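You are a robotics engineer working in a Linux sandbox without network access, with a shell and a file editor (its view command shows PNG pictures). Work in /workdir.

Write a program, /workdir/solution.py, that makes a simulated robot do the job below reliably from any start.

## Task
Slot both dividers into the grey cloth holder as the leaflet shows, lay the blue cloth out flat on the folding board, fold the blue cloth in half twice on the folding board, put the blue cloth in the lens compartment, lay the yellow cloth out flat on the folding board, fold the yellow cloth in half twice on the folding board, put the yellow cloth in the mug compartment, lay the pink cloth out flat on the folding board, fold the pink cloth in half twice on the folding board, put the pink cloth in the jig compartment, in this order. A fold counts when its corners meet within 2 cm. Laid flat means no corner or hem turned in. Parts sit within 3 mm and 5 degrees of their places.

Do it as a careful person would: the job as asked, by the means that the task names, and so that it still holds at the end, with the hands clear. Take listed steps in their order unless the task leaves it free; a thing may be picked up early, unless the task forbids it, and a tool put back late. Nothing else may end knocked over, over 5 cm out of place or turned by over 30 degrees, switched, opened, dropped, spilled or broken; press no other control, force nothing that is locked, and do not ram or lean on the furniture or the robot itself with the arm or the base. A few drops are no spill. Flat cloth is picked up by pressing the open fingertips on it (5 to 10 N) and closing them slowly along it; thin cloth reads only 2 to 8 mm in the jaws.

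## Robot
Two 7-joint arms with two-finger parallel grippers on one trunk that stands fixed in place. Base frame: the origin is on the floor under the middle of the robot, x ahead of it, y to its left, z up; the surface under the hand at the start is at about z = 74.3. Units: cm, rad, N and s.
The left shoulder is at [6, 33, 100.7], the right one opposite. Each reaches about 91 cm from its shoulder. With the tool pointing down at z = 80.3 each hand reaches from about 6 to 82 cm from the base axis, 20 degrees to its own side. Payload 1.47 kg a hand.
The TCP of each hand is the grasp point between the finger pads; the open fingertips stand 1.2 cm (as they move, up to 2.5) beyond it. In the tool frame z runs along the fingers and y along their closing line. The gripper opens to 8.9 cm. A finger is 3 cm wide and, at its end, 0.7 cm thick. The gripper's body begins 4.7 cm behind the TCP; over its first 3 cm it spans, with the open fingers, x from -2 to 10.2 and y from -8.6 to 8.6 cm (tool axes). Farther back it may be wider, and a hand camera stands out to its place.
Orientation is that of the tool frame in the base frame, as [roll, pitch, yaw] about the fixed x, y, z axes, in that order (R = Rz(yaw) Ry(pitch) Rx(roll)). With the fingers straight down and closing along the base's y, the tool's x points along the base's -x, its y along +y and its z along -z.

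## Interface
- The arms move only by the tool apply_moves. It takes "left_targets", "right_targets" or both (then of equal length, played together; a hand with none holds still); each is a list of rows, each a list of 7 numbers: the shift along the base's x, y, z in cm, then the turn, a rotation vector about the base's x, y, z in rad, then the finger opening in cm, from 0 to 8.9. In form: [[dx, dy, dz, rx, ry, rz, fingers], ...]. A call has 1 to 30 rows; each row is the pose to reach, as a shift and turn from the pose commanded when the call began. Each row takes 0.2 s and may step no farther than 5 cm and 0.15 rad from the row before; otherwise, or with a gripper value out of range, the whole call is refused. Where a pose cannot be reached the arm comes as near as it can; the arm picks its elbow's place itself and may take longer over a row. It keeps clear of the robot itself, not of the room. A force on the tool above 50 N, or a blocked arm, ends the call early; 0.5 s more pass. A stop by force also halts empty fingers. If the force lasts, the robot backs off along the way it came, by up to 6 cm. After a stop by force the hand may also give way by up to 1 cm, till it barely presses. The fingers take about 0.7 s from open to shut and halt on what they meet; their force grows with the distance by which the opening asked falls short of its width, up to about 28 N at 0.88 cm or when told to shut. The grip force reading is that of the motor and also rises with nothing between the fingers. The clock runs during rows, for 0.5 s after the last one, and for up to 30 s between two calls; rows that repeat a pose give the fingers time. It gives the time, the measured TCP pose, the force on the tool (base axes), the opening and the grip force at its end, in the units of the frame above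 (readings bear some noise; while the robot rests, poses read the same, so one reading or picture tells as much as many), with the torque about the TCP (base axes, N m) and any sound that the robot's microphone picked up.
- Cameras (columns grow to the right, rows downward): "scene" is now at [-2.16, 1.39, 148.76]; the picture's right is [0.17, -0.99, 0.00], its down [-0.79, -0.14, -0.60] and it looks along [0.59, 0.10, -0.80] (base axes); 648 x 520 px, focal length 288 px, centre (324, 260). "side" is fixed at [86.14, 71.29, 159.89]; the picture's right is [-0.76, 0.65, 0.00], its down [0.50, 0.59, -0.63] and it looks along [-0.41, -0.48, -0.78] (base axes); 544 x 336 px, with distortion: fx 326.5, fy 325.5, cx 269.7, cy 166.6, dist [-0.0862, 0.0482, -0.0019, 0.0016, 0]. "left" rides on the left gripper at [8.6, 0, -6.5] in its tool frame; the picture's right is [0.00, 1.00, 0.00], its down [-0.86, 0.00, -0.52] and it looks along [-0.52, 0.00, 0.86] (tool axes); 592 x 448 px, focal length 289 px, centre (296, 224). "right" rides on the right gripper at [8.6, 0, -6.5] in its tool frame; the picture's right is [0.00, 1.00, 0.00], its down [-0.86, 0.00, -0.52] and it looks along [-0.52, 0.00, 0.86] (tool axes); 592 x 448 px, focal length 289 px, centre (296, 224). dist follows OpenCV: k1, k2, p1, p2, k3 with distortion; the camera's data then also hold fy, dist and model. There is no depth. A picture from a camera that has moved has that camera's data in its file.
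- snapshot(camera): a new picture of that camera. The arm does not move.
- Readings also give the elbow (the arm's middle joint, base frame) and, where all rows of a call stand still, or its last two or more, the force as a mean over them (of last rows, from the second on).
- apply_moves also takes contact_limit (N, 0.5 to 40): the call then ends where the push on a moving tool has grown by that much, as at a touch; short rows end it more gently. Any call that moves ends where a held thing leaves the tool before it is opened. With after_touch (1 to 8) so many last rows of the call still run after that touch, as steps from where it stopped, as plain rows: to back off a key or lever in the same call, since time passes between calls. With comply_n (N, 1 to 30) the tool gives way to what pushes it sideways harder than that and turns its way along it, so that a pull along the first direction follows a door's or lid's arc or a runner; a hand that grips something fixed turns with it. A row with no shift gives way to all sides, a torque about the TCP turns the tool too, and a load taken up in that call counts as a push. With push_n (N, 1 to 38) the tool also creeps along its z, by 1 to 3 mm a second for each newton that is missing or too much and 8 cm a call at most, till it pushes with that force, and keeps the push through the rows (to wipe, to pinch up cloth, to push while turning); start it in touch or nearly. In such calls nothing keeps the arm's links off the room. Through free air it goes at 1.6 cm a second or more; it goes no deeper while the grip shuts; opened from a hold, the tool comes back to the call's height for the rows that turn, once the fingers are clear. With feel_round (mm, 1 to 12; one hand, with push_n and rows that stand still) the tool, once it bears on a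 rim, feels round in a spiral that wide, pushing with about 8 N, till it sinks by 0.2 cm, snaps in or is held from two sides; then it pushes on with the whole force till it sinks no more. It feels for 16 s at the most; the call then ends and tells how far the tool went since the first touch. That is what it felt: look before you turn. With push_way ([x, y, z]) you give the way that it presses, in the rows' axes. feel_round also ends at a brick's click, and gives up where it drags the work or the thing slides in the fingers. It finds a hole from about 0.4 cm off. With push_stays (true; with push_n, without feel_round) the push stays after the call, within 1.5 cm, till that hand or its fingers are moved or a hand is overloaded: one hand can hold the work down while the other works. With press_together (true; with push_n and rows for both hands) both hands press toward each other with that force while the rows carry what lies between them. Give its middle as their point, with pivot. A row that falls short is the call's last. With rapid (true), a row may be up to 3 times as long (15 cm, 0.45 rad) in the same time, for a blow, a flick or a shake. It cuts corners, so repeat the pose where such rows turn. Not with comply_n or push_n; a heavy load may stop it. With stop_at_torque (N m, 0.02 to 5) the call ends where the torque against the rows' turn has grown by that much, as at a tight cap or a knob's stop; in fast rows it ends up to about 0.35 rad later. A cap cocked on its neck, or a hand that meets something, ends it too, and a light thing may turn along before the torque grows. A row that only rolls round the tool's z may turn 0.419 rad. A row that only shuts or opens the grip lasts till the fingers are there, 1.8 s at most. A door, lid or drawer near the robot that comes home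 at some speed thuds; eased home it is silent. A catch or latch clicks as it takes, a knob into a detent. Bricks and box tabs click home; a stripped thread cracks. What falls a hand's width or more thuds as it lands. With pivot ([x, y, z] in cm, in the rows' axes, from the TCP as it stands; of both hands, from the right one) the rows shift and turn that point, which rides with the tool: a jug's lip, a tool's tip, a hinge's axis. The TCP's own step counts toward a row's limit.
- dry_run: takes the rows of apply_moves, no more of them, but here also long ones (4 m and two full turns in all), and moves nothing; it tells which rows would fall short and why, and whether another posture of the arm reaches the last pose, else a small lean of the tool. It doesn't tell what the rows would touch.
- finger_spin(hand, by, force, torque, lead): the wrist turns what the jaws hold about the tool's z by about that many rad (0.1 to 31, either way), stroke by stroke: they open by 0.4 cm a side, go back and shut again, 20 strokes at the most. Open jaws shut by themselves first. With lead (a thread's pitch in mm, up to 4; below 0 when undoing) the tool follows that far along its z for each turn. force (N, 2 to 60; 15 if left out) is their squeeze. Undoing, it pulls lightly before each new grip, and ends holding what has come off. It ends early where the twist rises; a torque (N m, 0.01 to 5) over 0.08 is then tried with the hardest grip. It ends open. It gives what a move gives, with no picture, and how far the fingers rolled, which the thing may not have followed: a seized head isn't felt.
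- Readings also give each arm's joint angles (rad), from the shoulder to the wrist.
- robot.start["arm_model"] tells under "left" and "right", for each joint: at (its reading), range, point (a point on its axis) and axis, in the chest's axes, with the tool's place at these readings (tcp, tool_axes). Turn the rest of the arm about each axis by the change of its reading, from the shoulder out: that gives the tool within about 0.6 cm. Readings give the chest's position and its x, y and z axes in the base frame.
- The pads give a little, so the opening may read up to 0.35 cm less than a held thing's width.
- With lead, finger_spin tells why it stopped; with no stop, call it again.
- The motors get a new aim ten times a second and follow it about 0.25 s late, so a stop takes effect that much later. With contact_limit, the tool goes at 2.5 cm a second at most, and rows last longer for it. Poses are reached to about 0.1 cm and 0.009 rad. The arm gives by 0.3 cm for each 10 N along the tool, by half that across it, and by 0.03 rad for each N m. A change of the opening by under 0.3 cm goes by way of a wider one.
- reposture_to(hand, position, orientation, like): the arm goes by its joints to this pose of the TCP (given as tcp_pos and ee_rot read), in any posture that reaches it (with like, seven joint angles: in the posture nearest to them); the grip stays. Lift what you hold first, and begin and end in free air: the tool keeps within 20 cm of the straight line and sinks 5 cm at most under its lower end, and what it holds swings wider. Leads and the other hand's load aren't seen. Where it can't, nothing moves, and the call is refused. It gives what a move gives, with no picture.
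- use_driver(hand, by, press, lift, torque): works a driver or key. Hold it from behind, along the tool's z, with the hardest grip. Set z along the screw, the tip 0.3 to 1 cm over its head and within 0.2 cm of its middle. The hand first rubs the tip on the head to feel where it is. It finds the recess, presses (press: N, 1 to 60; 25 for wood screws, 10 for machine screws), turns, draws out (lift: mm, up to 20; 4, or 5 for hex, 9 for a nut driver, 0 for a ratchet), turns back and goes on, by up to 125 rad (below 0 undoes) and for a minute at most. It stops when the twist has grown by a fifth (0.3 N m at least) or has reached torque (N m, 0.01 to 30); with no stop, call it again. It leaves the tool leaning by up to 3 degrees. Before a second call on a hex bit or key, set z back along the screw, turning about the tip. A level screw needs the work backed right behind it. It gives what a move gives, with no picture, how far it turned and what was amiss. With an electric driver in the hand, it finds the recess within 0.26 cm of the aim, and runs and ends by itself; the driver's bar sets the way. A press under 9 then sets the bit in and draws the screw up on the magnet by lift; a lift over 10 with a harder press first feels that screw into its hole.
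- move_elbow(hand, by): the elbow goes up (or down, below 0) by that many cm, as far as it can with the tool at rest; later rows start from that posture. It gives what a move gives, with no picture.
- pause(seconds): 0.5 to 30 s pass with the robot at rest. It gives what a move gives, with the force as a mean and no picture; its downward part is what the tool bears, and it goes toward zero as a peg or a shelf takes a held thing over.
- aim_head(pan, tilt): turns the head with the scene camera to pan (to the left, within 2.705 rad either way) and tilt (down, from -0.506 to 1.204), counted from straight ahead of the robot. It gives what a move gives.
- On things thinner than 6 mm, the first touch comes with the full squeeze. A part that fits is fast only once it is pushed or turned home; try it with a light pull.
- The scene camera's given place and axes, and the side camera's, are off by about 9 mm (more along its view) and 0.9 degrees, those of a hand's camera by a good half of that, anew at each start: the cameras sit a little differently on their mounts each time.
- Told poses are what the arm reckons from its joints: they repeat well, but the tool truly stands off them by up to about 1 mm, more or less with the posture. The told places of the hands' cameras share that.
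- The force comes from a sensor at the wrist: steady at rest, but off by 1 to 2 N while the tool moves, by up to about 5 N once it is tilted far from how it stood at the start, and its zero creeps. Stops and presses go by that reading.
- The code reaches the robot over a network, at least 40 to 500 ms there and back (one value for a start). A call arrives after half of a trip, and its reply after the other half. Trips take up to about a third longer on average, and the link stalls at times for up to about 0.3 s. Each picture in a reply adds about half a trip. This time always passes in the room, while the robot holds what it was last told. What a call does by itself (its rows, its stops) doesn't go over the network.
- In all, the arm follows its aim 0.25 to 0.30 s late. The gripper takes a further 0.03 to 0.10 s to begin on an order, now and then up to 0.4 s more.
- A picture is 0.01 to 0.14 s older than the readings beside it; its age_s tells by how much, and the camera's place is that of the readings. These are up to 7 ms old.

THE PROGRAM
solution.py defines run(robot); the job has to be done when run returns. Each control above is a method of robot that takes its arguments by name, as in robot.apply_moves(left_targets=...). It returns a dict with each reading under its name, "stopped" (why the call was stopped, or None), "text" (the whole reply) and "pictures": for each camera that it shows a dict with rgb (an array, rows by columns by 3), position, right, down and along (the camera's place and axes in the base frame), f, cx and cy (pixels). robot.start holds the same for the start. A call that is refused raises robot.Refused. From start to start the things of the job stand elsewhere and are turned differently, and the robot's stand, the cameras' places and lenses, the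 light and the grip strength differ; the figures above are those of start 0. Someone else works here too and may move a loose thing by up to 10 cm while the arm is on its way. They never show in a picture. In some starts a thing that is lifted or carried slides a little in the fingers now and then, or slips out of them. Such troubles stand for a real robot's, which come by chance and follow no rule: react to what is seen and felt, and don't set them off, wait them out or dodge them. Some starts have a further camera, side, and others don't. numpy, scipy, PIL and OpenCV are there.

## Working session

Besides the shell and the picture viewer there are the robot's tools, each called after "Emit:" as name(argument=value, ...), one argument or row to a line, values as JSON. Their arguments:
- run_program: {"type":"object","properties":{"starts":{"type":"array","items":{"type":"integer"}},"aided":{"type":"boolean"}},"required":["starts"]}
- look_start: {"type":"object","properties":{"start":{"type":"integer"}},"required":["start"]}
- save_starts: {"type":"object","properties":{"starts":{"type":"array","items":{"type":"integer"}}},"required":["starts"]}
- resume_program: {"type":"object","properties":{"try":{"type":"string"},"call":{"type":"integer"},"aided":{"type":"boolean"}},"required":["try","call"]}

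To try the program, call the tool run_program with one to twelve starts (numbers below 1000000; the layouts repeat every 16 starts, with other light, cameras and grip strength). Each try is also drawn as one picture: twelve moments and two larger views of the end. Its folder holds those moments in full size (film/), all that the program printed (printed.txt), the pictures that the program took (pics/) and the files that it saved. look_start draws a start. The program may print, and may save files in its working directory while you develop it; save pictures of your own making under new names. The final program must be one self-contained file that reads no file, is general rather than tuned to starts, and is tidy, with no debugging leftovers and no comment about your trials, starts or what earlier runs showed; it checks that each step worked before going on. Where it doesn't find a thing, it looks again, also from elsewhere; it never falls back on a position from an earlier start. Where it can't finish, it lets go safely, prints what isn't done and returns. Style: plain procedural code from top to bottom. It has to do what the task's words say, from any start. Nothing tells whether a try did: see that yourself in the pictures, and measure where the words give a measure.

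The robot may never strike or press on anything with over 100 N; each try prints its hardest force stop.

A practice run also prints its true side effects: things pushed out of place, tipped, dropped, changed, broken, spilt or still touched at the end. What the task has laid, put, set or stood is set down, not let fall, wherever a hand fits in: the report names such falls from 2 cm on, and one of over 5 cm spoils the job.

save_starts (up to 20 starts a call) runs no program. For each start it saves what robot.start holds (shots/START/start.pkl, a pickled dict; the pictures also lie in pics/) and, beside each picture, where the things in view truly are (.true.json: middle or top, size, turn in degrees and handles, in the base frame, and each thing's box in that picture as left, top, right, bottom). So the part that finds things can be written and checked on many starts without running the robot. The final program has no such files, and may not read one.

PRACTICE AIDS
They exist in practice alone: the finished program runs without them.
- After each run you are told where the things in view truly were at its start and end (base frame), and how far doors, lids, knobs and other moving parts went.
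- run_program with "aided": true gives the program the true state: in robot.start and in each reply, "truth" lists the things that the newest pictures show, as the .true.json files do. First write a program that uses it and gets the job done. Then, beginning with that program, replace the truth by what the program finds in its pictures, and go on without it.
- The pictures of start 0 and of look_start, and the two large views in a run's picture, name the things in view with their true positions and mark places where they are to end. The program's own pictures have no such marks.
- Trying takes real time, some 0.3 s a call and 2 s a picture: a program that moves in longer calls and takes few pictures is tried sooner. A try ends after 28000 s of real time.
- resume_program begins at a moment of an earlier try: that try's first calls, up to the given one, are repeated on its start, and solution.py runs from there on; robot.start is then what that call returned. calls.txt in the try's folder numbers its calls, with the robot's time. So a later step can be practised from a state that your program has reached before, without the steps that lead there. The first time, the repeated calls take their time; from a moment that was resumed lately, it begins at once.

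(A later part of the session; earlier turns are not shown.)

```bash
cd /workdir; cat src/45_outline.py src/50_cloth.py
```

```text
# ---------------------------------------------------------------- the shape of a cloth

def cross(a, b):
    return a[..., 0] * b[..., 1] - a[..., 1] * b[..., 0]


def area_of(outline):
    return cross(outline, np.roll(outline, -1, axis=0)).sum() / 2


def depth_in(outline, point):
    """How far a point lies inside an outline; below zero outside."""
    return cv2.pointPolygonTest(outline.astype(np.float32), (float(point[0]), float(point[1])), True)


def cloth_share(view, colour):
    """Per pixel, the part of it that is covered by something of the cloth's colour."""
    sure = colourfulness(view, colour) > (0.45 if colour == "yellow" else 0.25)
    sure = cv2.morphologyEx(sure.astype(np.uint8), cv2.MORPH_OPEN, np.ones((3, 3)))
    tint = cv2.GaussianBlur(view["rgb"].astype(np.float32), (0, 0), 0.6) @ np.float32(TINTS[colour])
    inner, outer = cv2.erode(sure, np.ones((5, 5))), 1 - cv2.dilate(sure, np.ones((7, 7)))
    high, low = (cv2.GaussianBlur(tint * part, (0, 0), 2.5) / (cv2.GaussianBlur(np.float32(part), (0, 0), 2.5) + 1e-4)
                 for part in (inner, outer))
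    share = np.clip((tint - low) / np.maximum(high - low, 12), 0, 1)
    return np.where(inner | outer, inner, share).astype(np.float32)


def evenly_spaced(outline):
    """The outline, smoothed, running anticlockwise, with a point every millimetre."""
    outline = gaussian_filter1d(outline[::int(np.sign(area_of(outline)))], 1.5, axis=0, mode="wrap")
    closed = np.vstack([outline, outline[:1]])
    run = np.append(0, np.cumsum(np.linalg.norm(np.diff(closed, axis=0), axis=1)))
    return np.transpose([np.interp(np.arange(0, run[-1], 0.1), run, c) for c in closed.T])


def cloth_outline(view, colour, z):
    """The outline of the cloth as if it lay at this height, or None. Labels and table legs are too slim for it."""
    share = cloth_share(view, colour)
    points = level_grid((5, -110), (110, 100), z, 2)
    covered = (resample(view, share, points)[0] > 0.5).astype(np.uint8)
    depth = cv2.distanceTransform(covered, cv2.DIST_L2, 5) / 2
    if depth.max() < 3.3:
        return None
    parts = cv2.connectedComponents(covered)[1]
    rough = points[(parts == parts.flat[depth.argmax()]) & (depth > 2.2), :2]
    fine = level_grid(rough.min(axis=0) - 8, rough.max(axis=0) + 8, z, 10)
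    outline = patches(resample(view, share, fine)[0] > 0.5, 0)[0]
    return evenly_spaced(fine[outline[:, 1], outline[:, 0], :2])


def fitted_line(points):
    """A point on the best line through these points, its direction along them, and their scatter."""
    middle = points.mean(axis=0)
    way = np.linalg.svd(points - middle, full_matrices=False)[2][0]
    way *= np.sign((points[-1] - points[0]) @ way)
    return middle, way, np.std(cross(points - middle, way))


def stretch_of(outline, first, last):
    return outline.take(range(first, last if last > first else last + len(outline)), axis=0, mode="wrap")


def corners_of(outline):
    """The outline's corners in turn. Their flaw is 0 if sharp and square, and about 1 if doubtful."""
    before, after = outline - np.roll(outline, 25, axis=0), np.roll(outline, -25, axis=0) - outline
    bend = gaussian_filter1d(np.arctan2(cross(before, after), (before * after).sum(axis=1)), 2, mode="wrap")
    found = []
    for i in np.flatnonzero((bend > 0.5) & (bend == maximum_filter1d(bend, 51, mode="wrap"))):
        a, into, rough_a = fitted_line(stretch_of(outline, i - 55, i - 10))
        b, out, rough_b = fitted_line(stretch_of(outline, i + 10, i + 55))
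        place = a + into * cross(b - a, out) / max(cross(into, out), 0.3)
        blunt = np.linalg.norm(stretch_of(outline, i - 15, i + 15) - place, axis=1).min()
        askew = np.arctan2(cross(into, out), into @ out) - np.pi / 2
        flaw = np.linalg.norm([askew / 0.6, blunt / 1.2, rough_a / 0.35, rough_b / 0.35])
        found.append({"index": i, "place": place if blunt < 0.7 else outline[i], "flaw": min(flaw, 1.5)})
    return found


def edges_of(outline):
    """The long stretches between two corners, with a flaw that is low for a whole edge of the cloth."""
    found = []
    for first, last in itertools.permutations(corners_of(outline), 2):
        chord = last["place"] - first["place"]
        between = stretch_of(outline, first["index"], last["index"])
        bulge = np.abs(cross(between - first["place"], unit(chord))).max()
        spare = np.linalg.norm(chord) - CLOTH
        misfit = spare / 1.5 if spare > 0 else min(-spare / 5, 0.7 - spare / 15)
        if -13 < spare and bulge < 6:
            found.append({"ends": (first["place"], last["place"]),
                          "length": min(max(len(between) / 10, CLOTH + spare), CLOTH + spare + 2, CLOTH),
                          "flaw": np.linalg.norm([first["flaw"], last["flaw"], bulge / 3, misfit])})
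    return found


def quadrangle(outline):
    """The four-sided figure that fits an outline: its corners, anticlockwise."""
    box = cv2.boxPoints(cv2.minAreaRect(outline.astype(np.float32)))
    ends = sorted(np.linalg.norm(outline - corner, axis=1).argmin() for corner in box)
    sides = [stretch_of(outline, first, last) for first, last in zip(ends, np.roll(ends, -1))]
    found = []
    for before, after in zip(sides[-1:] + sides[:-1], sides):
        (a, into, _), (b, out, _) = fitted_line(before[-70:][:62]), fitted_line(after[:70][-62:])
        found.append(a + into * cross(b - a, out) / max(cross(into, out), 0.3))
    return np.array(found)


def side_lengths(figure):
    return np.linalg.norm(np.roll(figure, -1, axis=0) - figure, axis=1)


def lies_flat(outline):
    """True if the outline is that of the whole cloth, with no corner or hem turned in."""
    square = quadrangle(outline)
    missing = max(-depth_in(outline, corner) for corner in square)
    sides = side_lengths(square)
    return area_of(outline) > 0.9 * CLOTH ** 2 and missing < 1.1 and CLOTH - 2.3 < sides.min() < sides.max() < CLOTH + 1


# ---------------------------------------------------------------- finding and gripping cloth

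V = {"bite1": 2.5, "roll1": 0.06, "inset2": 2.5, "bite2": 3.0, "roll2": 0.1, "over2": 0.0, "low2": 1.2, "arc2": 0.85,
     "stow": 0, "pin": 1, "iron": 1, "tries": 8}


def on_board(job, xy):
    """Board coordinates of a point or of points."""
    return (np.asarray(xy)[..., :2] - job["board"][:2]) @ np.column_stack(
        [heading(job["board"][3]), heading(job["board"][3] + np.pi / 2)])


def board_point(job, x, y):
    return from_frame(job["board"], [x, y, 0])[:2]


def holder_gap(job, xy):
    """How far a point lies outside the holder."""
    return np.abs(into_frame(job["holder"], [*xy[:2], 0])[:2]).max() - HOLDER / 2


def ground(job, xy):
    """The height of the board or the table at a point."""
    return job["board"][2] if np.abs(on_board(job, xy)).max() < BOARD / 2 + 1 else job["table"]


def nearer_hand(job, xy):
    """The hand on whose side of the board a point lies; on the board, the one that reaches it better."""
    aside = on_board(job, xy)[1]
    if abs(aside) > BOARD / 2:
        return "left" if aside > 0 else "right"
    return min(HANDS, key=lambda h: abs(np.linalg.norm(xy[:2] - job["shoulder"][h][:2]) - 47))


def seen_whole(view, outline, z):
    """True if neither the picture's border nor the open fingers cut the outline."""
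    pixels = project(view, np.column_stack([outline, np.full(len(outline), z)]))
    aside, low = ((pixels - [view["cx"], view["cy"]]) / view["f"]).T
    return in_picture(view, pixels, 4).all() and not np.any((low > 0.13) & (np.abs(aside) > 0.3))


def find_cloth(job, colour, place=None, height=46.0, above=0.2):
    """The cloth's outline, from a close look at where it should be, or else wherever it is."""
    z = job["board"][2] + above

    def finder(view):
        return cloth_outline(view, colour, z)

    for _ in range(5):
        if place is None:
            park(job)
            outline = head_search(job, finder)
            if outline is None:
                outline = hand_search(job, finder, from_frame(job["board"], SEARCH_PLACES))
            if outline is None:
                break
        else:
            hand = nearer_hand(job, place)
            park(job, [OTHER[hand]])
            view = look_at(job, hand, [*place, z], height)
            untwist(job, hand)
            outline = finder(view)
            if outline is not None and seen_whole(view, outline, z):
                others = (cloth_outline(view, other, z) for other in LABELS if other != colour)
                job["others"] = [other for other in others if other is not None]
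                return outline
            height = min(height + 6, 58)
        place = None if outline is None else (outline.min(axis=0) + outline.max(axis=0)) / 2
    raise Unfinished("it is not to be seen")


def still_there(job, hand, colour, outline):
    """True if the cloth round the waiting hand lies as the outline says."""
    view = look(job, hand)
    q = job["pose"][hand]
    middle = q[:2] + heading(q[3])
    points = level_grid(middle - 6, middle + 6, job["board"][2] + 0.4, 1)
    share, seen = resample(view, cloth_share(view, colour), points)
    seen &= project(view, points)[..., 1] < view["cy"] + 0.1 * view["f"]
    depths = np.array([depth_in(outline, point) for point in points[seen]])
    return np.sum(((share[seen] > 0.5) != (depths > 0)) & (np.abs(depths) > 1.0)) < 5


def leaning_along(job, hand, q):
    """The pose, leaning as far as the arm needs, but so that both fingertips stay at one height."""
    way = heading(q[3]) * np.sign(np.cos(q[3] - azimuth(job, hand, q)))
    leant = [changed(q, lean=q[4:6] + lean * way) for lean in np.arange(0, 0.3, 0.03)]
    return next((p for p in leant if stretch(job, hand, p) < ARM_LENGTH - 1.2), None)


def reaching(job, hand, q):
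    leant = leaning_along(job, hand, q)
    return within_reach(job, hand, q) if leant is None else leant


def cloth_grip(job, hand, point, inward, bite, width, roll=0.0):
    """The open pose whose inner finger stands by the bite inside a point of the cloth's edge."""
    xy = point + (bite - width / 2) * heading(inward)
    yaw = wrapped(inward + np.pi / 2, azimuth(job, hand, xy), np.pi)
    return pose(xy, ground(job, xy), yaw, roll * heading(inward), width)


def holds_cloth(job, hands):
    return all(0.02 < job["reply"][h + "_opening"] < 2.2 for h in hands)


def hover(job, grips):
    """Bring the open hands over their grips."""
    return move(job, {h: reaching(job, h, changed(q, by=(0, 0, 10))) for h, q in grips.items()}, hold=1)


def pinch(job, hand, grip, inward, force=5.0):
    """Press the open fingers on the cloth and shut them; the inner one stays if inward is given."""
    grip = reaching(job, hand, grip)
    if not move(job, {hand: changed(grip, by=(0, 0, 5.5))}):
        return False
    touch_down(job, hand, grip[2] - 0.5, step=0.4)
    shift = np.zeros(2) if inward is None else grip[6] / 2 * heading(inward)
    rows = [[*(shift * part), 0, 0, 0, 0, grip[6] * (1 - part)] for part in np.linspace(0, 1, 8)[1:]]
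    send(job, {hand: rows}, push_n=force, push_way=[0, 0, -1])
    return holds_cloth(job, [hand])


def open_on_cloth(job, hand, inward, opening=4.0, roll=0.0):
    """Pin the cloth down with the inner finger while the outer one opens away from it."""
    q = commanded(job, hand)
    move(job, {hand: changed(q, lean=q[4:6] - roll * heading(inward))})
    touch_down(job, hand, job["table"] - 0.3, force=2, step=0.25)
    rows = [[*(-part / 2 * heading(inward)), roll * part / 2, 0, 0, 0, part] for part in np.linspace(0, opening, 8)[1:]]
    send(job, {hand: rows}, push_n=2, push_way=[0, 0, -1])


def iron(job, hand, point, inward, inside=4.0, layers=1):
    """Stroke the hem at a point of the edge flat, from the inside out."""
    q = job["pose"][hand]
    over = reaching(job, hand, pose(point + inside * heading(inward), job["board"][2] + 4.5, wrapped(inward + np.pi / 2, q[3], np.pi)))
    move(job, {hand: [changed(q, z=max(q[2], over[2])), over]}, step=2, hold=2)
    move(job, {hand: changed(over, z=job["board"][2] + 1 + 0.3 * layers)}, step=1)
    open_on_cloth(job, hand, inward, inside + 1, 0.04)


def let_cloth_go(job, hands, opening=4.5):
    """Open the fingers just clear of what is under them and take the hands up."""
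    rise(job, hands, job["board"][2] + 0.8)
    move(job, {h: changed(commanded(job, h), opening=max(opening, job["opening"][h])) for h in hands}, hold=3)
    clear_cloth(job, hands)


def clear_cloth(job, hands):
    rise(job, hands, job["board"][2] + 5, step=1.5)
    rise(job, hands, job["board"][2] + 11)


# ---------------------------------------------------------------- laying a cloth out

def grab(job, hand, outline, point, depth):
    """Pinch a crumpled cloth some way inside a point of its outline. True if it is held."""
    inward = bearing(middle_of(outline) - point)
    grip = cloth_grip(job, hand, point, inward, depth + 2.5, 5.0)
    park(job, [OTHER[hand]])
    if hover(job, {hand: grip}) and pinch(job, hand, grip, None, force=6):
        return True
    let_cloth_go(job, [hand])
    return False


def drag(job, hand, way, turn):
    """Pull the held cloth along points (x, y, height) of the board, turning the hand, and let it go."""
    yaws = job["pose"][hand][3] + turn * np.minimum(np.linspace(0, 1.5, len(way)), 1)
    points = from_frame(job["board"], way)
    if move(job, {hand: [within_reach(job, hand, pose(p, p[2], yaw)) for p, yaw in zip(points, yaws)]}, step=2.2):
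        move(job, {hand: changed(commanded(job, hand), opening=4, by=unit(points[-1] - points[-2])[:2])}, hold=2)
    let_cloth_go(job, [hand])


def apart_from_others(job, point):
    """How far a point is from the other cloths, including what may be hidden of them."""
    return min((-depth_in(cv2.convexHull(o.astype(np.float32)), point) for o in job["others"]), default=99.0)


def leading_point(job, outline, towards, attempt):
    """A point of the outline by which to pull the cloth that way: a corner if there is one, away from other cloths."""
    middle = middle_of(outline)
    choice = [(c["place"], c["flaw"]) for c in corners_of(outline)] + [(point, 1.7) for point in outline[::25]]
    costs = [flaw - 2.5 * unit(point - middle) @ unit(towards) + max(9 - apart_from_others(job, point), 0) / 2
             for point, flaw in choice]
    return choice[np.argsort(costs)[attempt // 2 % 3]][0]


def fetch_cloth(job, outline, attempt):
    """Drag a cloth from the table on to the board, which also pulls it open."""
    middle = middle_of(outline)
    hand = nearer_hand(job, middle)
    side = SIDE[hand]
    point = leading_point(job, outline, heading(job["board"][3] - side * 2.0), attempt)
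    if grab(job, hand, outline, point, 2.0 + 1.5 * (attempt % 2)):
        x, y = on_board(job, job["pose"][hand])
        way = [(x, y - side, 1.2), (min(x, 6), min(y * side - 3, 18) * side, 1.2), (7, 10 * side, 1.2),
               (7, 4 * side, 1.2), (-1, -5 * side, 1.2), (-8, -12 * side, 1.1)]
        drag(job, hand, way, wrapped(job["board"][3] - side * 2.36 - bearing(point - middle)))


def pull_open(job, outline, attempt):
    """Draw the top layer of a folded or bunched cloth over to the far side of the board."""
    middle = middle_of(outline)
    point = leading_point(job, outline, middle - job["board"][:2] + heading(2.4 * attempt), 0)
    hand = nearer_hand(job, job["board"])
    if grab(job, hand, outline, point, 3.0):
        start = on_board(job, job["pose"][hand])
        end = -12 * start / np.abs(start).max()
        drag(job, hand, [(*start * 0.8, 5), (0, 0, 11), (*end * 0.7, 5), (*end, 1.2)], 0)


def slide_cloth(job, middle, goal, turn):
    """Press two fingertips on the cloth's middle and slide and turn it on the board."""
    hand = nearer_hand(job, (middle + goal) / 2)
    park(job, [OTHER[hand]])
    turn += np.clip(turn, -0.3, 0.3)
    first = pose(middle, job["board"][2], azimuth(job, hand, middle) - turn / 2, opening=7.0)
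    if hover(job, {hand: first}) and move(job, {hand: changed(commanded(job, hand), z=first[2] + 3)}):
        touch_down(job, hand, first[2] - 1.5, force=2, step=0.4)
        last = changed(job["pose"][hand], by=(*goal - middle, 0, turn))
        move(job, {hand: last}, step=0.8, turn=0.07, push_n=3, push_way=[0, 0, -1])
    clear_cloth(job, [hand])


def corner_grips(job, first, last):
    """For each hand its grip at one end of the edge between two corners, which run anticlockwise."""
    along = unit(last - first)
    inward = bearing(along) + np.pi / 2
    hands = HANDS if on_board(job, first)[1] > on_board(job, last)[1] else HANDS[::-1]
    points = (first + FINGER / 2 * along, last - FINGER / 2 * along)
    grips = {h: cloth_grip(job, h, p, inward, V["bite1"], 4.0, V["roll1"]) for h, p in zip(hands, points)}
    twists = {}
    for hand, grip in grips.items():
        across = job["board"][3] + SIDE[hand] * np.pi / 2
        grip[3] = wrapped(grip[3], across, np.pi)
        twists[hand] = max(abs(grip[3] - azimuth(job, hand, grip)),
                           abs(across - azimuth(job, hand, board_point(job, -12, 12 * SIDE[hand]))))
    worst = max(twists, key=twists.get)
    if twists[worst] > 2.75:        # that hand's camera faces the other hand instead
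        grips[worst][3] -= SIDE[worst] * np.pi
    return grips, inward


def take_edge(job, colour, outline, grips, inward, force=5.0):
    """Pinch the cloth's edge with each of the hands. Unless all of them hold it, it is let go."""
    if not (hover(job, grips) and all(still_there(job, h, colour, outline) for h in grips)):
        return False
    for hand, grip in grips.items():
        for deeper in (0.0, 0.6):
            if pinch(job, hand, changed(grip, by=deeper * heading(inward)), inward, force):
                break
            rise(job, [hand], grip[2] + 5.5)
    if holds_cloth(job, grips):
        return True
    for hand in grips:
        if holds_cloth(job, [hand]):
            open_on_cloth(job, hand, inward)
    let_cloth_go(job, list(grips))
    return False


def spread(job, colour, outline, edge):
    """Lift the cloth by the two corners of an edge till it hangs, and draw it out flat over the board."""
    grips, inward = corner_grips(job, *edge["ends"])
    if not take_edge(job, colour, outline, grips, inward):
        return
    turn = wrapped(job["board"][3] - inward, 0, np.pi)
    ahead = np.sign(np.cos(inward - job["board"][3]))
    course = [(6, 27), (16, 27), (16, 24), (8, 17), (-5, 5), (V["bite1"] - CLOTH / 2, 0.9)]
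    ways = {}
    for hand in HANDS:
        q = job["pose"][hand]
        points = from_frame(job["board"], [(ahead * x, SIDE[hand] * (edge["length"] - FINGER) / 2, z) for x, z in course])
        way = [changed(q, by=(*6 * heading(inward), 12)), *(pose(p, p[2], q[3] + turn) for p in points)]
        ways[hand] = [reaching(job, hand, p) for p in way]
    if not move(job, ways, step=2.2):
        move(job, {h: ways[h][-2:] for h in HANDS}, step=2.2)
    for hand in HANDS:
        open_on_cloth(job, hand, inward + turn)
    rise(job, HANDS, job["board"][2] + 4.5, step=1.5)
    mark(job, colour, "laid")
    if V["iron"]:
        for hand in HANDS:
            iron(job, hand, ways[hand][-1][:2] - V["bite1"] * heading(inward + turn), inward + turn)
    clear_cloth(job, HANDS)


def skew(job, first, last, period=np.pi):
    """The turn that would set the line between two points across the board."""
    return wrapped(job["board"][3] + np.pi / 2 - bearing(last - first), 0, period)


def in_both_hands_reach(job, edge):
    corners = on_board(job, edge["ends"])
    return (abs(skew(job, *edge["ends"])) < 0.65 and np.abs(corners[:, 0]).max() < BOARD / 2 + 1
            and min(apart_from_others(job, corner) for corner in edge["ends"]) > 2
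            and min(holder_gap(job, corner) for corner in edge["ends"]) > 3)


def facing(job, edge):
    """1 for an edge on the far side of the cloth, -1 for one on its near side."""
    return np.sin(bearing(edge["ends"][1] - edge["ends"][0]) - job["board"][3])


def lay_out(job, colour, place):
    """Work on the cloth till it lies flat and square on the board. Its outline then."""
    centre = job["board"][:2]
    held = 0
    for attempt in range(V["tries"]):
        outline = find_cloth(job, colour, place)
        place, middle = centre, middle_of(outline)
        edge = min(edges_of(outline), default=None, key=lambda e: (
            e["flaw"] + 0.3 * (not in_both_hands_reach(job, e)) + 0.5 * max(held * facing(job, e), 0)))
        if np.abs(on_board(job, middle)).max() > BOARD / 2:
            fetch_cloth(job, outline, attempt)
        elif lies_flat(outline):
            square = quadrangle(outline)
            if np.abs(on_board(job, outline)).max() < BOARD / 2:
                return outline
            slide_cloth(job, middle, centre, skew(job, square[0] + square[3], square[1] + square[2], np.pi / 2))
        elif edge is None:
            pull_open(job, outline, attempt)
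        elif in_both_hands_reach(job, edge):
            spread(job, colour, outline, edge)
            held = np.sign(facing(job, edge))
        else:
            turn, held = skew(job, *edge["ends"]), 0
            outward = Rotation.from_euler("z", turn).as_matrix()[:2, :2] @ (np.mean(edge["ends"], axis=0) - middle)
            slide_cloth(job, middle, board_point(job, 11 * np.sign(facing(job, edge)), 0) - outward, turn)
    raise Unfinished("it would not lie flat")


# ---------------------------------------------------------------- folding and stowing

def turn_over(job, colour, goals, low, arc=0.85):
    """Carry the held edge in an arc to its goals and let it go there."""
    ways = {}
    for hand, goal in goals.items():
        q = job["pose"][hand]
        span = goal - q[:2]
        ways[hand] = [reaching(job, hand, pose(
            q[:2] + span * (t / 2 + (1 - np.cos(np.pi * t)) / 4),
            q[2] + (job["board"][2] + low - q[2]) * t + arc * np.linalg.norm(span) / 2 * np.sin(np.pi * t), q[3]))
            for t in np.linspace(0, 1, 13)[1:]]
    mark(job, colour, "pinched")
    move(job, ways, step=1.6)
    mark(job, colour, "held")
    if V["pin"]:
        for hand in goals:
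            open_on_cloth(job, hand, wrapped(job["pose"][hand][3] + np.pi / 2, bearing(-span), np.pi), 4.5, 0.12)
    else:
        move(job, {h: changed(commanded(job, h), opening=4.5) for h in goals}, hold=3)
    rise(job, list(goals), job["board"][2] + 4.5, step=1.5)
    mark(job, colour, "opened")
    if V["iron"]:
        for hand, goal in goals.items():
            iron(job, hand, goal + 2.7 * unit(span), wrapped(job["pose"][hand][3] + np.pi / 2, bearing(-span), np.pi), 4.5, 4)
    clear_cloth(job, list(goals))


def edge_towards(figure, direction):
    """The figure's corners, beginning with the two of the side that faces a direction."""
    middles = (figure + np.roll(figure, -1, axis=0)) / 2
    return np.roll(figure, -(middles @ heading(direction)).argmax(), axis=0)


def hem_side(job):
    """The direction in which the first fold is made, so that the right hand can make the second."""
    far = np.linalg.norm(board_point(job, 11, 11) - job["shoulder"]["right"][:2])
    return job["board"][3] + (0 if far < 60 else np.pi)


def fold_once(job, colour, outline):
    a, b, c, d = edge_towards(quadrangle(outline), hem_side(job) + np.pi)
    grips, inward = corner_grips(job, a, b)
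    if take_edge(job, colour, outline, grips, inward):
        goals, back = corner_grips(job, c, d)
        turn_over(job, colour, {h: q[:2] + q[6] / 2 * heading(back) for h, q in goals.items()}, 0.8)


def fold_again(job, colour, outline):
    a, b, c, d = edge_towards(quadrangle(outline), job["board"][3] - np.pi / 2)
    inward = bearing(b - a) + np.pi / 2
    if (a - b) @ heading(hem_side(job)) < 0:
        a, b, c, d = b, a, d, c
    park(job, ["left"])
    grip = cloth_grip(job, "right", a + V["inset2"] * unit(b - a), inward, V["bite2"], V["bite2"] + 1.2, V["roll2"])
    if take_edge(job, colour, outline, {"right": grip}, inward, force=7):
        turn_over(job, colour, {"right": d + V["inset2"] * unit(c - d) + (V["bite2"] - V["over2"]) * unit(a - d)}, V["low2"], V["arc2"])


def stow(job, colour, outline):
    square = a, b, c, d = edge_towards(quadrangle(outline), job["board"][3] - np.pi / 2)
    if (a - b) @ heading(hem_side(job)) < 0:
        a, b, c, d = b, a, d, c
    middle = square.mean(axis=0)
    point, bite, width, roll = [((a + b) / 2, 3.5, 5, 0.1), ((b + c) / 2, 3.5, 5, 0.12), (b, 4.5, 6, 0.1), (d, 4, 5.5, 0.12)][V["stow"]]
    inward = bearing(middle - point)
    park(job, ["left"])
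    grip = cloth_grip(job, "right", point, inward, bite, width, roll)
    if take_edge(job, colour, outline, {"right": grip}, inward, force=8):
        mark(job, colour, "pinched")
        q = job["pose"]["right"]
        reach = 2 * np.linalg.norm(middle - point) - bite
        end = from_frame(job["holder"], LABELS[colour]) + np.append(q[:2] - middle, 0)
        course = [(reach + 1, reach + 6), (reach + 1, reach + 1.5), (reach / 2, reach / 2 + 0.5), (0, 1.3)]
        move(job, {"right": [changed(q, by=(*2 * heading(inward), 6)), changed(q, by=(*3 * heading(inward), reach + 6), lean=(0, 0)),
                             *(pose(end[:2] + x * heading(inward), end[2] + z, q[3]) for x, z in course)]}, step=1.8)
        mark(job, colour, "held")
        open_on_cloth(job, "right", inward, 2.2, 0.05)
        clear_cloth(job, ["right"])
```

```bash
cd /workdir; cat src/30_survey.py src/40_dividers.py
```

```text
# ---------------------------------------------------------------- board and holder

def thin_lines(view):
    """Per pixel, how much brighter it is than a dark, grey ground close around it."""
    grey = cv2.GaussianBlur(view["rgb"].astype(np.float32).mean(axis=2), (0, 0), 0.7)
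    ground = cv2.morphologyEx(grey, cv2.MORPH_OPEN, np.ones((7, 7)))
    return (grey - ground) / (ground + 10)


def find_board(view, z):
    """The folding board's frame, from its white grid, or None."""
    points = level_grid((5, -90), (100, 90), z, 4)
    lines, _ = resample(view, thin_lines(view), points)
    lines = cv2.GaussianBlur(np.minimum(lines, 0.12), (0, 0), 1.2)[::2, ::2]
    patch = level_grid((-20, -20), (20.1, 20.1), 0, 2)
    best, frame = 0.7, None
    for yaw in np.radians(np.arange(-44, 46, 2)):
        local = np.abs(into_frame(np.array([0, 0, 0, yaw]), patch.reshape(-1, 3))[:, :2])
        off = np.minimum(local, np.abs(local - GRID)).min(axis=1)
        inside = local.max(axis=1) < GRID + 1
        pattern = np.exp(-(off / 0.6) ** 2) * inside
        pattern = (pattern - pattern[inside].mean()) * inside
        pattern = (pattern / pattern[pattern > 0].sum() / 0.04).reshape(patch.shape[:2])
        _, score, _, (i, j) = cv2.minMaxLoc(cv2.filter2D(lines, -1, pattern, borderType=cv2.BORDER_CONSTANT))
        if score > best:
            best, frame = score, np.append(points[2 * j, 2 * i], yaw)
    return frame


def board_crossings(view, frame):
    """The crossings of the board's white lines, as pairs of place on the board and pixel."""
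    lines = thin_lines(view)
    across = np.arange(-0.9, 0.91, 0.03)
    along = np.concatenate([np.arange(-11.5, -1, 0.1), np.arange(1.1, 11.55, 0.1)])
    fitted = {}
    for axis, place in itertools.product((0, 1), (-GRID, 0, GRID)):
        local = np.zeros((len(along), len(across), 3))
        local[..., axis], local[..., 1 - axis] = np.meshgrid(place + across, along)
        strip, seen = resample(view, lines, from_frame(frame, local.reshape(-1, 3)).reshape(local.shape))
        strip = gaussian_filter1d(strip.reshape(-1, 7, len(across)).mean(axis=1), 2, axis=1)
        good = seen.reshape(len(strip), -1).all(axis=1) & (strip.max(axis=1) - np.median(strip, axis=1) > 0.06)
        weight = np.maximum(strip - 0.6 * strip.max(axis=1, keepdims=True), 0) + 1e-9
        found, at = weight @ across / weight.sum(axis=1), along.reshape(-1, 7).mean(axis=1)
        for slack in (0.4, 0.15, 0.06, 0.06):
            if good.sum() < 17:
                break
            line = np.polyfit(at[good], found[good], 1)
            good &= np.abs(np.polyval(line, at) - found) < slack
        else:
            fitted[axis, place] = line + [0, place]
    pairs = []
    for x, y in itertools.product((-GRID, 0, GRID), repeat=2):
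        if (0, x) in fitted and (1, y) in fitted:
            (a, b), (c, d) = fitted[0, x], fitted[1, y]
            crossing = np.append(np.linalg.solve([[1, -a], [-c, 1]], [b, d]), 0)
            pairs.append(((x, y, 0), project(view, from_frame(frame, crossing))))
    return pairs


def find_labels(view, z):
    """The middles of the coloured labels on the holder's floor that this view shows whole."""
    found = {}
    for colour in LABELS:
        for outline in patches(colourfulness(view, colour) > (0.42 if colour == "yellow" else 0.3), 60):
            if not in_picture(view, outline).all():
                continue
            hull = cv2.convexHull(on_level(view, outline, z)[:, :2].astype(np.float32))
            short, long = sorted(cv2.minAreaRect(hull)[1])
            if abs(short - 4) < 0.9 and abs(long - 10) < 1 and cv2.contourArea(hull) > 0.85 * short * long:
                found[colour] = np.append(middle_of(hull), z)
    return found


def holder_frame(labels):
    """The holder's frame from two or three of its labels, or None if they do not fit it."""
    if len(labels) < 2:
        return None
    seen = np.array(list(labels.values()))
    own = np.array([LABELS[colour] for colour in labels])
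    a, b = (own - own.mean(axis=0)) @ [1, 1j, 0], (seen - seen.mean(axis=0)) @ [1, 1j, 0]
    frame = np.array([0, 0, 0, np.angle(np.vdot(a, b))])
    frame[:3] = (seen - from_frame(frame, own)).mean(axis=0)
    return frame if np.abs(seen - from_frame(frame, own)).max() < 1.0 else None


def calibrate(job, sightings):
    """Fit both hand cameras' mounts and the frames of board and holder to all sightings."""
    def unpack(x):
        mounts = {"left": x[:6], "right": x[6:12]}
        return mounts, {"board": np.insert(x[12:15], 2, job["board"][2]), "holder": x[15:19]}

    def misfit(x):
        mounts, frames = unpack(x)
        errors = [x[:12] / np.tile([0.6, 0.6, 0.6, 0.012, 0.012, 0.012], 2) * 1.5]
        for picture, thing, pairs in sightings:
            own, pixels = map(np.array, zip(*pairs))
            errors.append((project(mounted(picture, mounts), from_frame(frames[thing], own)) - pixels).ravel())
        return np.concatenate(errors)

    first = np.concatenate([np.zeros(12), job["board"][[0, 1, 3]], job["holder"]])
    fit = least_squares(misfit, first, loss="soft_l1", x_scale="jac")
    job["mount"], frames = unpack(fit.x)
    job.update(frames)
    return np.median(np.abs(fit.fun[12:]))


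def parked(job, hand):
    """A pose that leaves the board to the other hand and in view of the head."""
    place = from_frame(job["board"], [-3, 36 * SIDE[hand], 30])
    return pose(place, place[2], azimuth(job, hand, place), opening=WIDE)


def park(job, hands=HANDS):
    ways = {h: parked(job, h) for h in hands}
    ways = {h: q for h, q in ways.items() if np.linalg.norm((q - job["pose"][h])[:3]) > 2}
    if ways:
        move(job, ways)
    for hand in hands:
        untwist(job, hand)


def head_search(job, finder):
    """What the finder makes of the head's picture, turning the head if need be, or None."""
    found = finder(look(job, "scene"))
    if found is None:
        first = job["reply"]["head pan, tilt"]
        for pan in (0.45, -0.45, 0.9, -0.9):
            job["robot"].aim_head(pan=first[0] + pan, tilt=first[1])
            found = finder(look(job, "scene"))
            if found is not None:
                break
        job["robot"].aim_head(pan=first[0], tilt=first[1])
    return found


def hand_search(job, finder, places):
    """What the finder makes of a close look at one of these places, or None."""
    for place in places:
        hand = min(HANDS, key=lambda h: np.linalg.norm(parked(job, h)[:3] - place))
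        park(job, [OTHER[hand]])
        found = finder(look_at(job, hand, place, 46))
        if found is not None:
            return found
    return None


def locate_board(job):
    def finder(view):
        return find_board(view, WORK_LEVEL)

    for _ in range(3):
        job["board"] = head_search(job, finder)
        if job["board"] is not None:
            return
        move(job, {h: changed(job["pose"][h], by=(0, 15 * SIDE[h], 0)) for h in HANDS})
    raise Unfinished("the folding board is not to be seen")


def locate_holder(job):
    def finder(view):
        return holder_frame(find_labels(view, job["board"][2]))

    job["holder"] = head_search(job, finder)
    if job["holder"] is None:
        job["holder"] = hand_search(job, finder, from_frame(job["board"], [[0, y, 0] for y in (-35, -50, 35)]))
    if job["holder"] is None:
        raise Unfinished("the cloth holder is not to be seen")


def views_round(job, hand, frame, height):
    """Looks at a place from both sides with the hand turned alike, and from above with it turned."""
    ahead = azimuth(job, hand, frame)
    for swing, aside in ((-1.3, 0), (0, -12), (0, 12), (1.3, 0)):
        target = frame[:3] + np.append(aside * heading(ahead + np.pi / 2), 0)
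        yield look_at(job, hand, target, height, ahead + swing, -0.1 * heading(ahead + swing))


def survey(job):
    """Find board and holder, feel the board's height and calibrate the hand cameras on them."""
    locate_board(job)
    park(job)
    locate_holder(job)
    sightings = []
    job["level"] = {}
    for hand in HANDS:
        park(job, [OTHER[hand]])
        for view in views_round(job, hand, job["board"], 38):
            seen = find_board(view, job["board"][2])
            if seen is not None and np.linalg.norm(seen - job["board"]) < 7:
                job["board"] = seen
                sightings.append((view, "board", board_crossings(view, seen)))
        move(job, {hand: within_reach(job, hand, pose(job["board"], job["board"][2] + 3, job["pose"][hand][3] - 0.7))})
        touch_down(job, hand, job["board"][2] - 3, step=0.45)
        job["level"][hand] = job["pose"][hand][2]
        rise(job, [hand], job["level"][hand] + 15)
    for view in views_round(job, "right", job["holder"], 30):
        labels = find_labels(view, job["holder"][2])
        sightings.append((view, "holder", [(LABELS[c], project(view, labels[c])) for c in labels]))
    job["board"][2] = np.mean(list(job["level"].values()))
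    job["table"] = job["board"][2] - BOARD_THICK
    if calibrate(job, [s for s in sightings if s[2]]) > 2:
        raise Unfinished("the views of board and holder do not agree")


# ---------------------------------------------------------------- dividers

def find_divider(view, colour, z, slack):
    """The middle and yaw of a divider's top edge, if it is seen whole near this height, or None."""
    points = level_grid(view["eye"][:2] - (40, 95), view["eye"][:2] + 95, z, 3)
    strength = colourfulness(view, colour) / (0.55 if colour == "orange" else 0.3)
    strength = cv2.morphologyEx(strength, cv2.MORPH_CLOSE, np.ones((5, 5)))
    for outline in patches(resample(view, strength, points)[0] > 1, 100):
        rough = points[outline[:, 1], outline[:, 0], :2]
        short, long = sorted(cv2.minAreaRect(rough.astype(np.float32))[1])
        if short > 8 or abs(long - DIVIDER_LENGTH) > slack + 3:
            continue
        fine = level_grid(rough.min(axis=0) - 1, rough.max(axis=0) + 1, z, 20)
        outline = patches(resample(view, strength, fine)[0] > 1, 0)[0]
        edge = fine[outline[:, 1], outline[:, 0], :2] - view["eye"][:2]
        along = np.linalg.svd(edge - edge.mean(axis=0), full_matrices=False)[2][0]
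        away = np.array([-along[1], along[0]])
        away *= np.sign(edge.mean(axis=0) @ away)
        u, v = edge @ along, edge @ away
        far = (v > v.mean()) & (np.abs(u - u.mean()) < 13)
        for limit in (0.4, 0.2, 0.1):
            line = np.polyfit(u[far], v[far], 1)
            off = np.abs(np.polyval(line, u) - v)
            far = off < max(limit * slack, np.percentile(off, 5))
        ends = u[off < 0.4 * slack]
        if far.sum() < 400 or abs(np.ptp(ends) - DIVIDER_LENGTH) > slack:
            continue
        mid = (ends.min() + ends.max()) / 2
        middle = view["eye"][:2] + mid * along + (np.polyval(line, mid) - DIVIDER_THICK / 2) * away
        return np.array([*middle, z, bearing(along + line[0] * away)])
    return None


def divider_view(job, hand, frame):
    """A close look at a divider, from a little before its face."""
    facing = wrapped(frame[3] + np.pi / 2, azimuth(job, hand, frame), np.pi)
    return look_at(job, hand, frame[:3] - np.append(5 * heading(facing), 0), 30, facing, 0.17 * heading(facing))


def edge_grip(top, yaw, offset, lean, pitch=0.0):
    """The pose that holds an upright divider by its top edge, some way back from its middle."""
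    along = np.append(heading(yaw), 0)
    axes = Rotation.from_rotvec(pitch * along).as_matrix() @ tool_axes(pose(top, 0, yaw, lean * along))
    return pose_of(top[:3] - offset * along - [0, 0, 2.6 - lean], axes, yaw, 0)


def plan_divider(job, frame, seat):
    """Hand, grip and seated pose for a divider, with the hand as upright as its reach allows."""
    def comfortable(hand, q):
        return 21 < stretch(job, hand, q) < ARM_LENGTH - 1.2 and abs(q[3] - azimuth(job, hand, q)) < 2.5

    def yaws(hand, place):
        ahead = azimuth(job, hand, place)
        return sorted((wrapped(place[3] + flip, ahead) for flip in (0, np.pi)), key=lambda yaw: abs(yaw - ahead))

    holds = itertools.product(HANDS, (3.5, 5, 6.5, 8, 9.5), np.arange(0, 0.61, 0.1), np.arange(-8, 9) * 0.03)
    for hand, offset, lean, pitch in sorted(holds, key=lambda h: 3 * SIDE[h[0]] + h[1] / 6 + 2 * h[2] + 90 * h[3] ** 2):
        pairs = itertools.product(yaws(hand, frame), yaws(hand, seat))
        for yaw, seat_yaw in sorted(pairs, key=lambda pair: round(abs(pair[0] - pair[1]) / 1.5)):
            grip, seated = edge_grip(frame, yaw, offset, lean, pitch), edge_grip(seat, seat_yaw, offset, lean)
            if comfortable(hand, grip) and comfortable(hand, dipped(seated, seat, DIP, 0)):
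                return hand, grip, seated
    raise Unfinished("it stands out of reach")


def holds_divider(job, hand):
    return abs(job["reply"][hand + "_opening"] - DIVIDER_THICK) < 0.25


def dipped(q, seat, tilt, depth):
    """A seated pose, raised and tipped so that the divider's near end is this deep under the rim."""
    along = np.append(heading(q[3]), 0)
    corner = seat[:3] - DIVIDER_LENGTH / 2 * along - [0, 0, DIVIDER_HEIGHT]
    turn = Rotation.from_rotvec(tilt * np.cross(along, [0, 0, 1]))
    tip = corner + turn.apply(q[:3] - corner) + [0, 0, DIVIDER_HEIGHT - depth]
    return pose_of(tip, turn.as_matrix() @ tool_axes(q), q[3], 0)


def fetch_divider(job, hand, grip, seated, seat):
    """Pick the divider up and bring it over its slots. True if it is still held there."""
    park(job, [OTHER[hand]])
    ready = changed(grip, opening=2.4)
    move(job, {hand: [changed(ready, by=(*-4 * heading(azimuth(job, hand, grip)), 11)), changed(ready, by=(0, 0, 4))]})
    if not move(job, {hand: ready}, step=1, contact_limit=6):
        return False
    set_fingers(job, [hand], 0, 3)
    if not holds_divider(job, hand):
        return False
    move(job, {hand: changed(grip, by=(0, 0, 2.5))}, step=0.8)
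    along = heading(seated[3])
    offset, lean = (seat - seated[:4])[:2] @ along, seated[4:6] @ along
    over = [edge_grip(seat + [0, 0, 6.5, 0], yaw, offset, lean) for yaw in np.linspace(grip[3], seated[3], 6)]
    move(job, {hand: [changed(grip, z=over[0][2]), *over]}, step=3.5)
    return holds_divider(job, hand)


def pitching_torque(job, hand):
    """The torque on the hand that would turn a held divider in its own plane."""
    return np.array(job["reply"][hand + "_ft_torque"]) @ tool_axes(job["pose"][hand])[:, 1]


def insert_divider(job, hand, seated, seat):
    """Dip the near end into its slot, keep it against the wall and lower the far end into the other."""
    back = -np.append(heading(seated[3]), 0)
    first = changed(dipped(seated, seat, DIP, 1.1), by=-0.3 * back)
    move(job, {hand: changed(first, by=(0, 0, 2.2))}, step=0.7, hold=2)
    free = pitching_torque(job, hand)
    move(job, {hand: first}, step=0.5, hold=2)
    if abs(pitching_torque(job, hand) - free) > 0.24:
        return False
    if move(job, {hand: changed(first, by=1.2 * back)}, step=0.06, contact_limit=3):
        return False
    shift = (job["pose"][hand] - first)[:3] @ back - 0.3
    level = changed(dipped(seated, seat, 0, 1.3), by=(shift + 0.12) * back)
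    move(job, {hand: level}, step=0.2, turn=0.012, push_n=3, push_way=back.tolist())
    level = changed(job["pose"][hand], by=-0.06 * back)
    move(job, {hand: changed(level, z=seated[2] - 0.3)}, step=0.3, comply_n=1.5, contact_limit=12)
    return holds_divider(job, hand) and job["pose"][hand][2] < seated[2] + 0.9


def let_divider_go(job, hand):
    set_fingers(job, [hand], 2.4, 3)
    rise(job, [hand], job["pose"][hand][2] + 4, step=1.5)


def stand_on_board(job, hand, seated, seat):
    """Stand the held divider on the folding board, from where it can be picked up anew."""
    along = heading(seated[3])
    offset, lean = (seat - seated[:4])[:2] @ along, seated[4:6] @ along
    yaw = wrapped(job["board"][3] + np.pi / 2, azimuth(job, hand, job["board"]), np.pi)
    rise(job, [hand], seated[2] + 9, step=0.8)
    way = [edge_grip(seat + [0, 0, 9, 0], a, offset, lean) for a in np.linspace(seated[3], yaw, 6)]
    stood = edge_grip(job["board"] + [0, 0, DIVIDER_HEIGHT, 0], yaw, offset, lean)
    move(job, {hand: [*way, changed(stood, by=(0, 0, 9)), changed(stood, by=(0, 0, 3))]})
    touch_down(job, hand, stood[2] - 1, force=9)


def pressed_home(job, seat):
    """Press on both ends of a divider. True if they are both level with the holder's rim."""
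    yaw = wrapped(seat[3] + np.pi / 2, azimuth(job, "right", seat), np.pi)
    rise(job, ["right"], seat[2] + 6)
    for end in (-13, 13):
        over = within_reach(job, "right", pose(seat[:2] + end * heading(seat[3]), seat[2] + 6, yaw))
        move(job, {"right": [over, changed(over, z=seat[2] + 1.2)]})
        top = touch_down(job, "right", seat[2] - 0.7, force=8)
        rise(job, ["right"], seat[2] + 6)
        if top is None or top > seat[2] + 0.22:
            return False
    return True


def sits_in_slots(job, colour, seat):
    frame = find_divider(divider_view(job, "right", seat), colour, seat[2], 1.5)
    if frame is None:
        return False
    askew = abs(wrapped(frame[3] - seat[3], 0, np.pi)) * DIVIDER_LENGTH / 2
    return abs(into_frame(seat, frame[:3])[1]) + askew < 0.55 and pressed_home(job, frame)


def locate_divider(job, colour):
    """Where a divider stands, from a close look, or None."""
    top = job["board"][2] + DIVIDER_HEIGHT

    def finder(view):
        return find_divider(view, colour, top, 5)

    park(job)
    frame = head_search(job, finder)
    if frame is None:
        places = from_frame(job["board"], [[16, 0, 0], [16, -20, 0], [16, 20, 0]])
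        frame = hand_search(job, finder, [*places, job["holder"][:3]])
    for _ in range(3):
        if frame is None:
            break
        view = divider_view(job, "right", frame)
        close = find_divider(view, colour, top, 1.5)
        if close is not None and np.linalg.norm((close - frame)[:2]) < 5:
            return close
        frame = finder(view)
    return None


def slot_divider(job, colour):
    home = job["holder"] + [0, 0, 0, SLOTS[colour]]
    home[2] = job["level"]["right"] + HOLDER_FLOOR + DIVIDER_HEIGHT
    for aside, askew in ((0, 0), (0, 0), (0, 1), (0, -1), (1, 0), (-1, 0), (0, 0), (0, 0)):
        frame = locate_divider(job, colour)
        if frame is None:
            continue
        seat = home + [*0.25 * aside * heading(home[3] + np.pi / 2), 0, 0.015 * askew]
        hand, grip, seated = plan_divider(job, frame, seat)
        inserted = fetch_divider(job, hand, grip, seated, seat) and insert_divider(job, hand, seated, seat)
        if not inserted and holds_divider(job, hand):
            stand_on_board(job, hand, seated, seat)
        let_divider_go(job, hand)
        rise(job, [hand], home[2] + 8)
        if inserted:
            park(job, ["left"])
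            if sits_in_slots(job, colour, seat):
                return
    raise Unfinished("it would not go into its slots")
```

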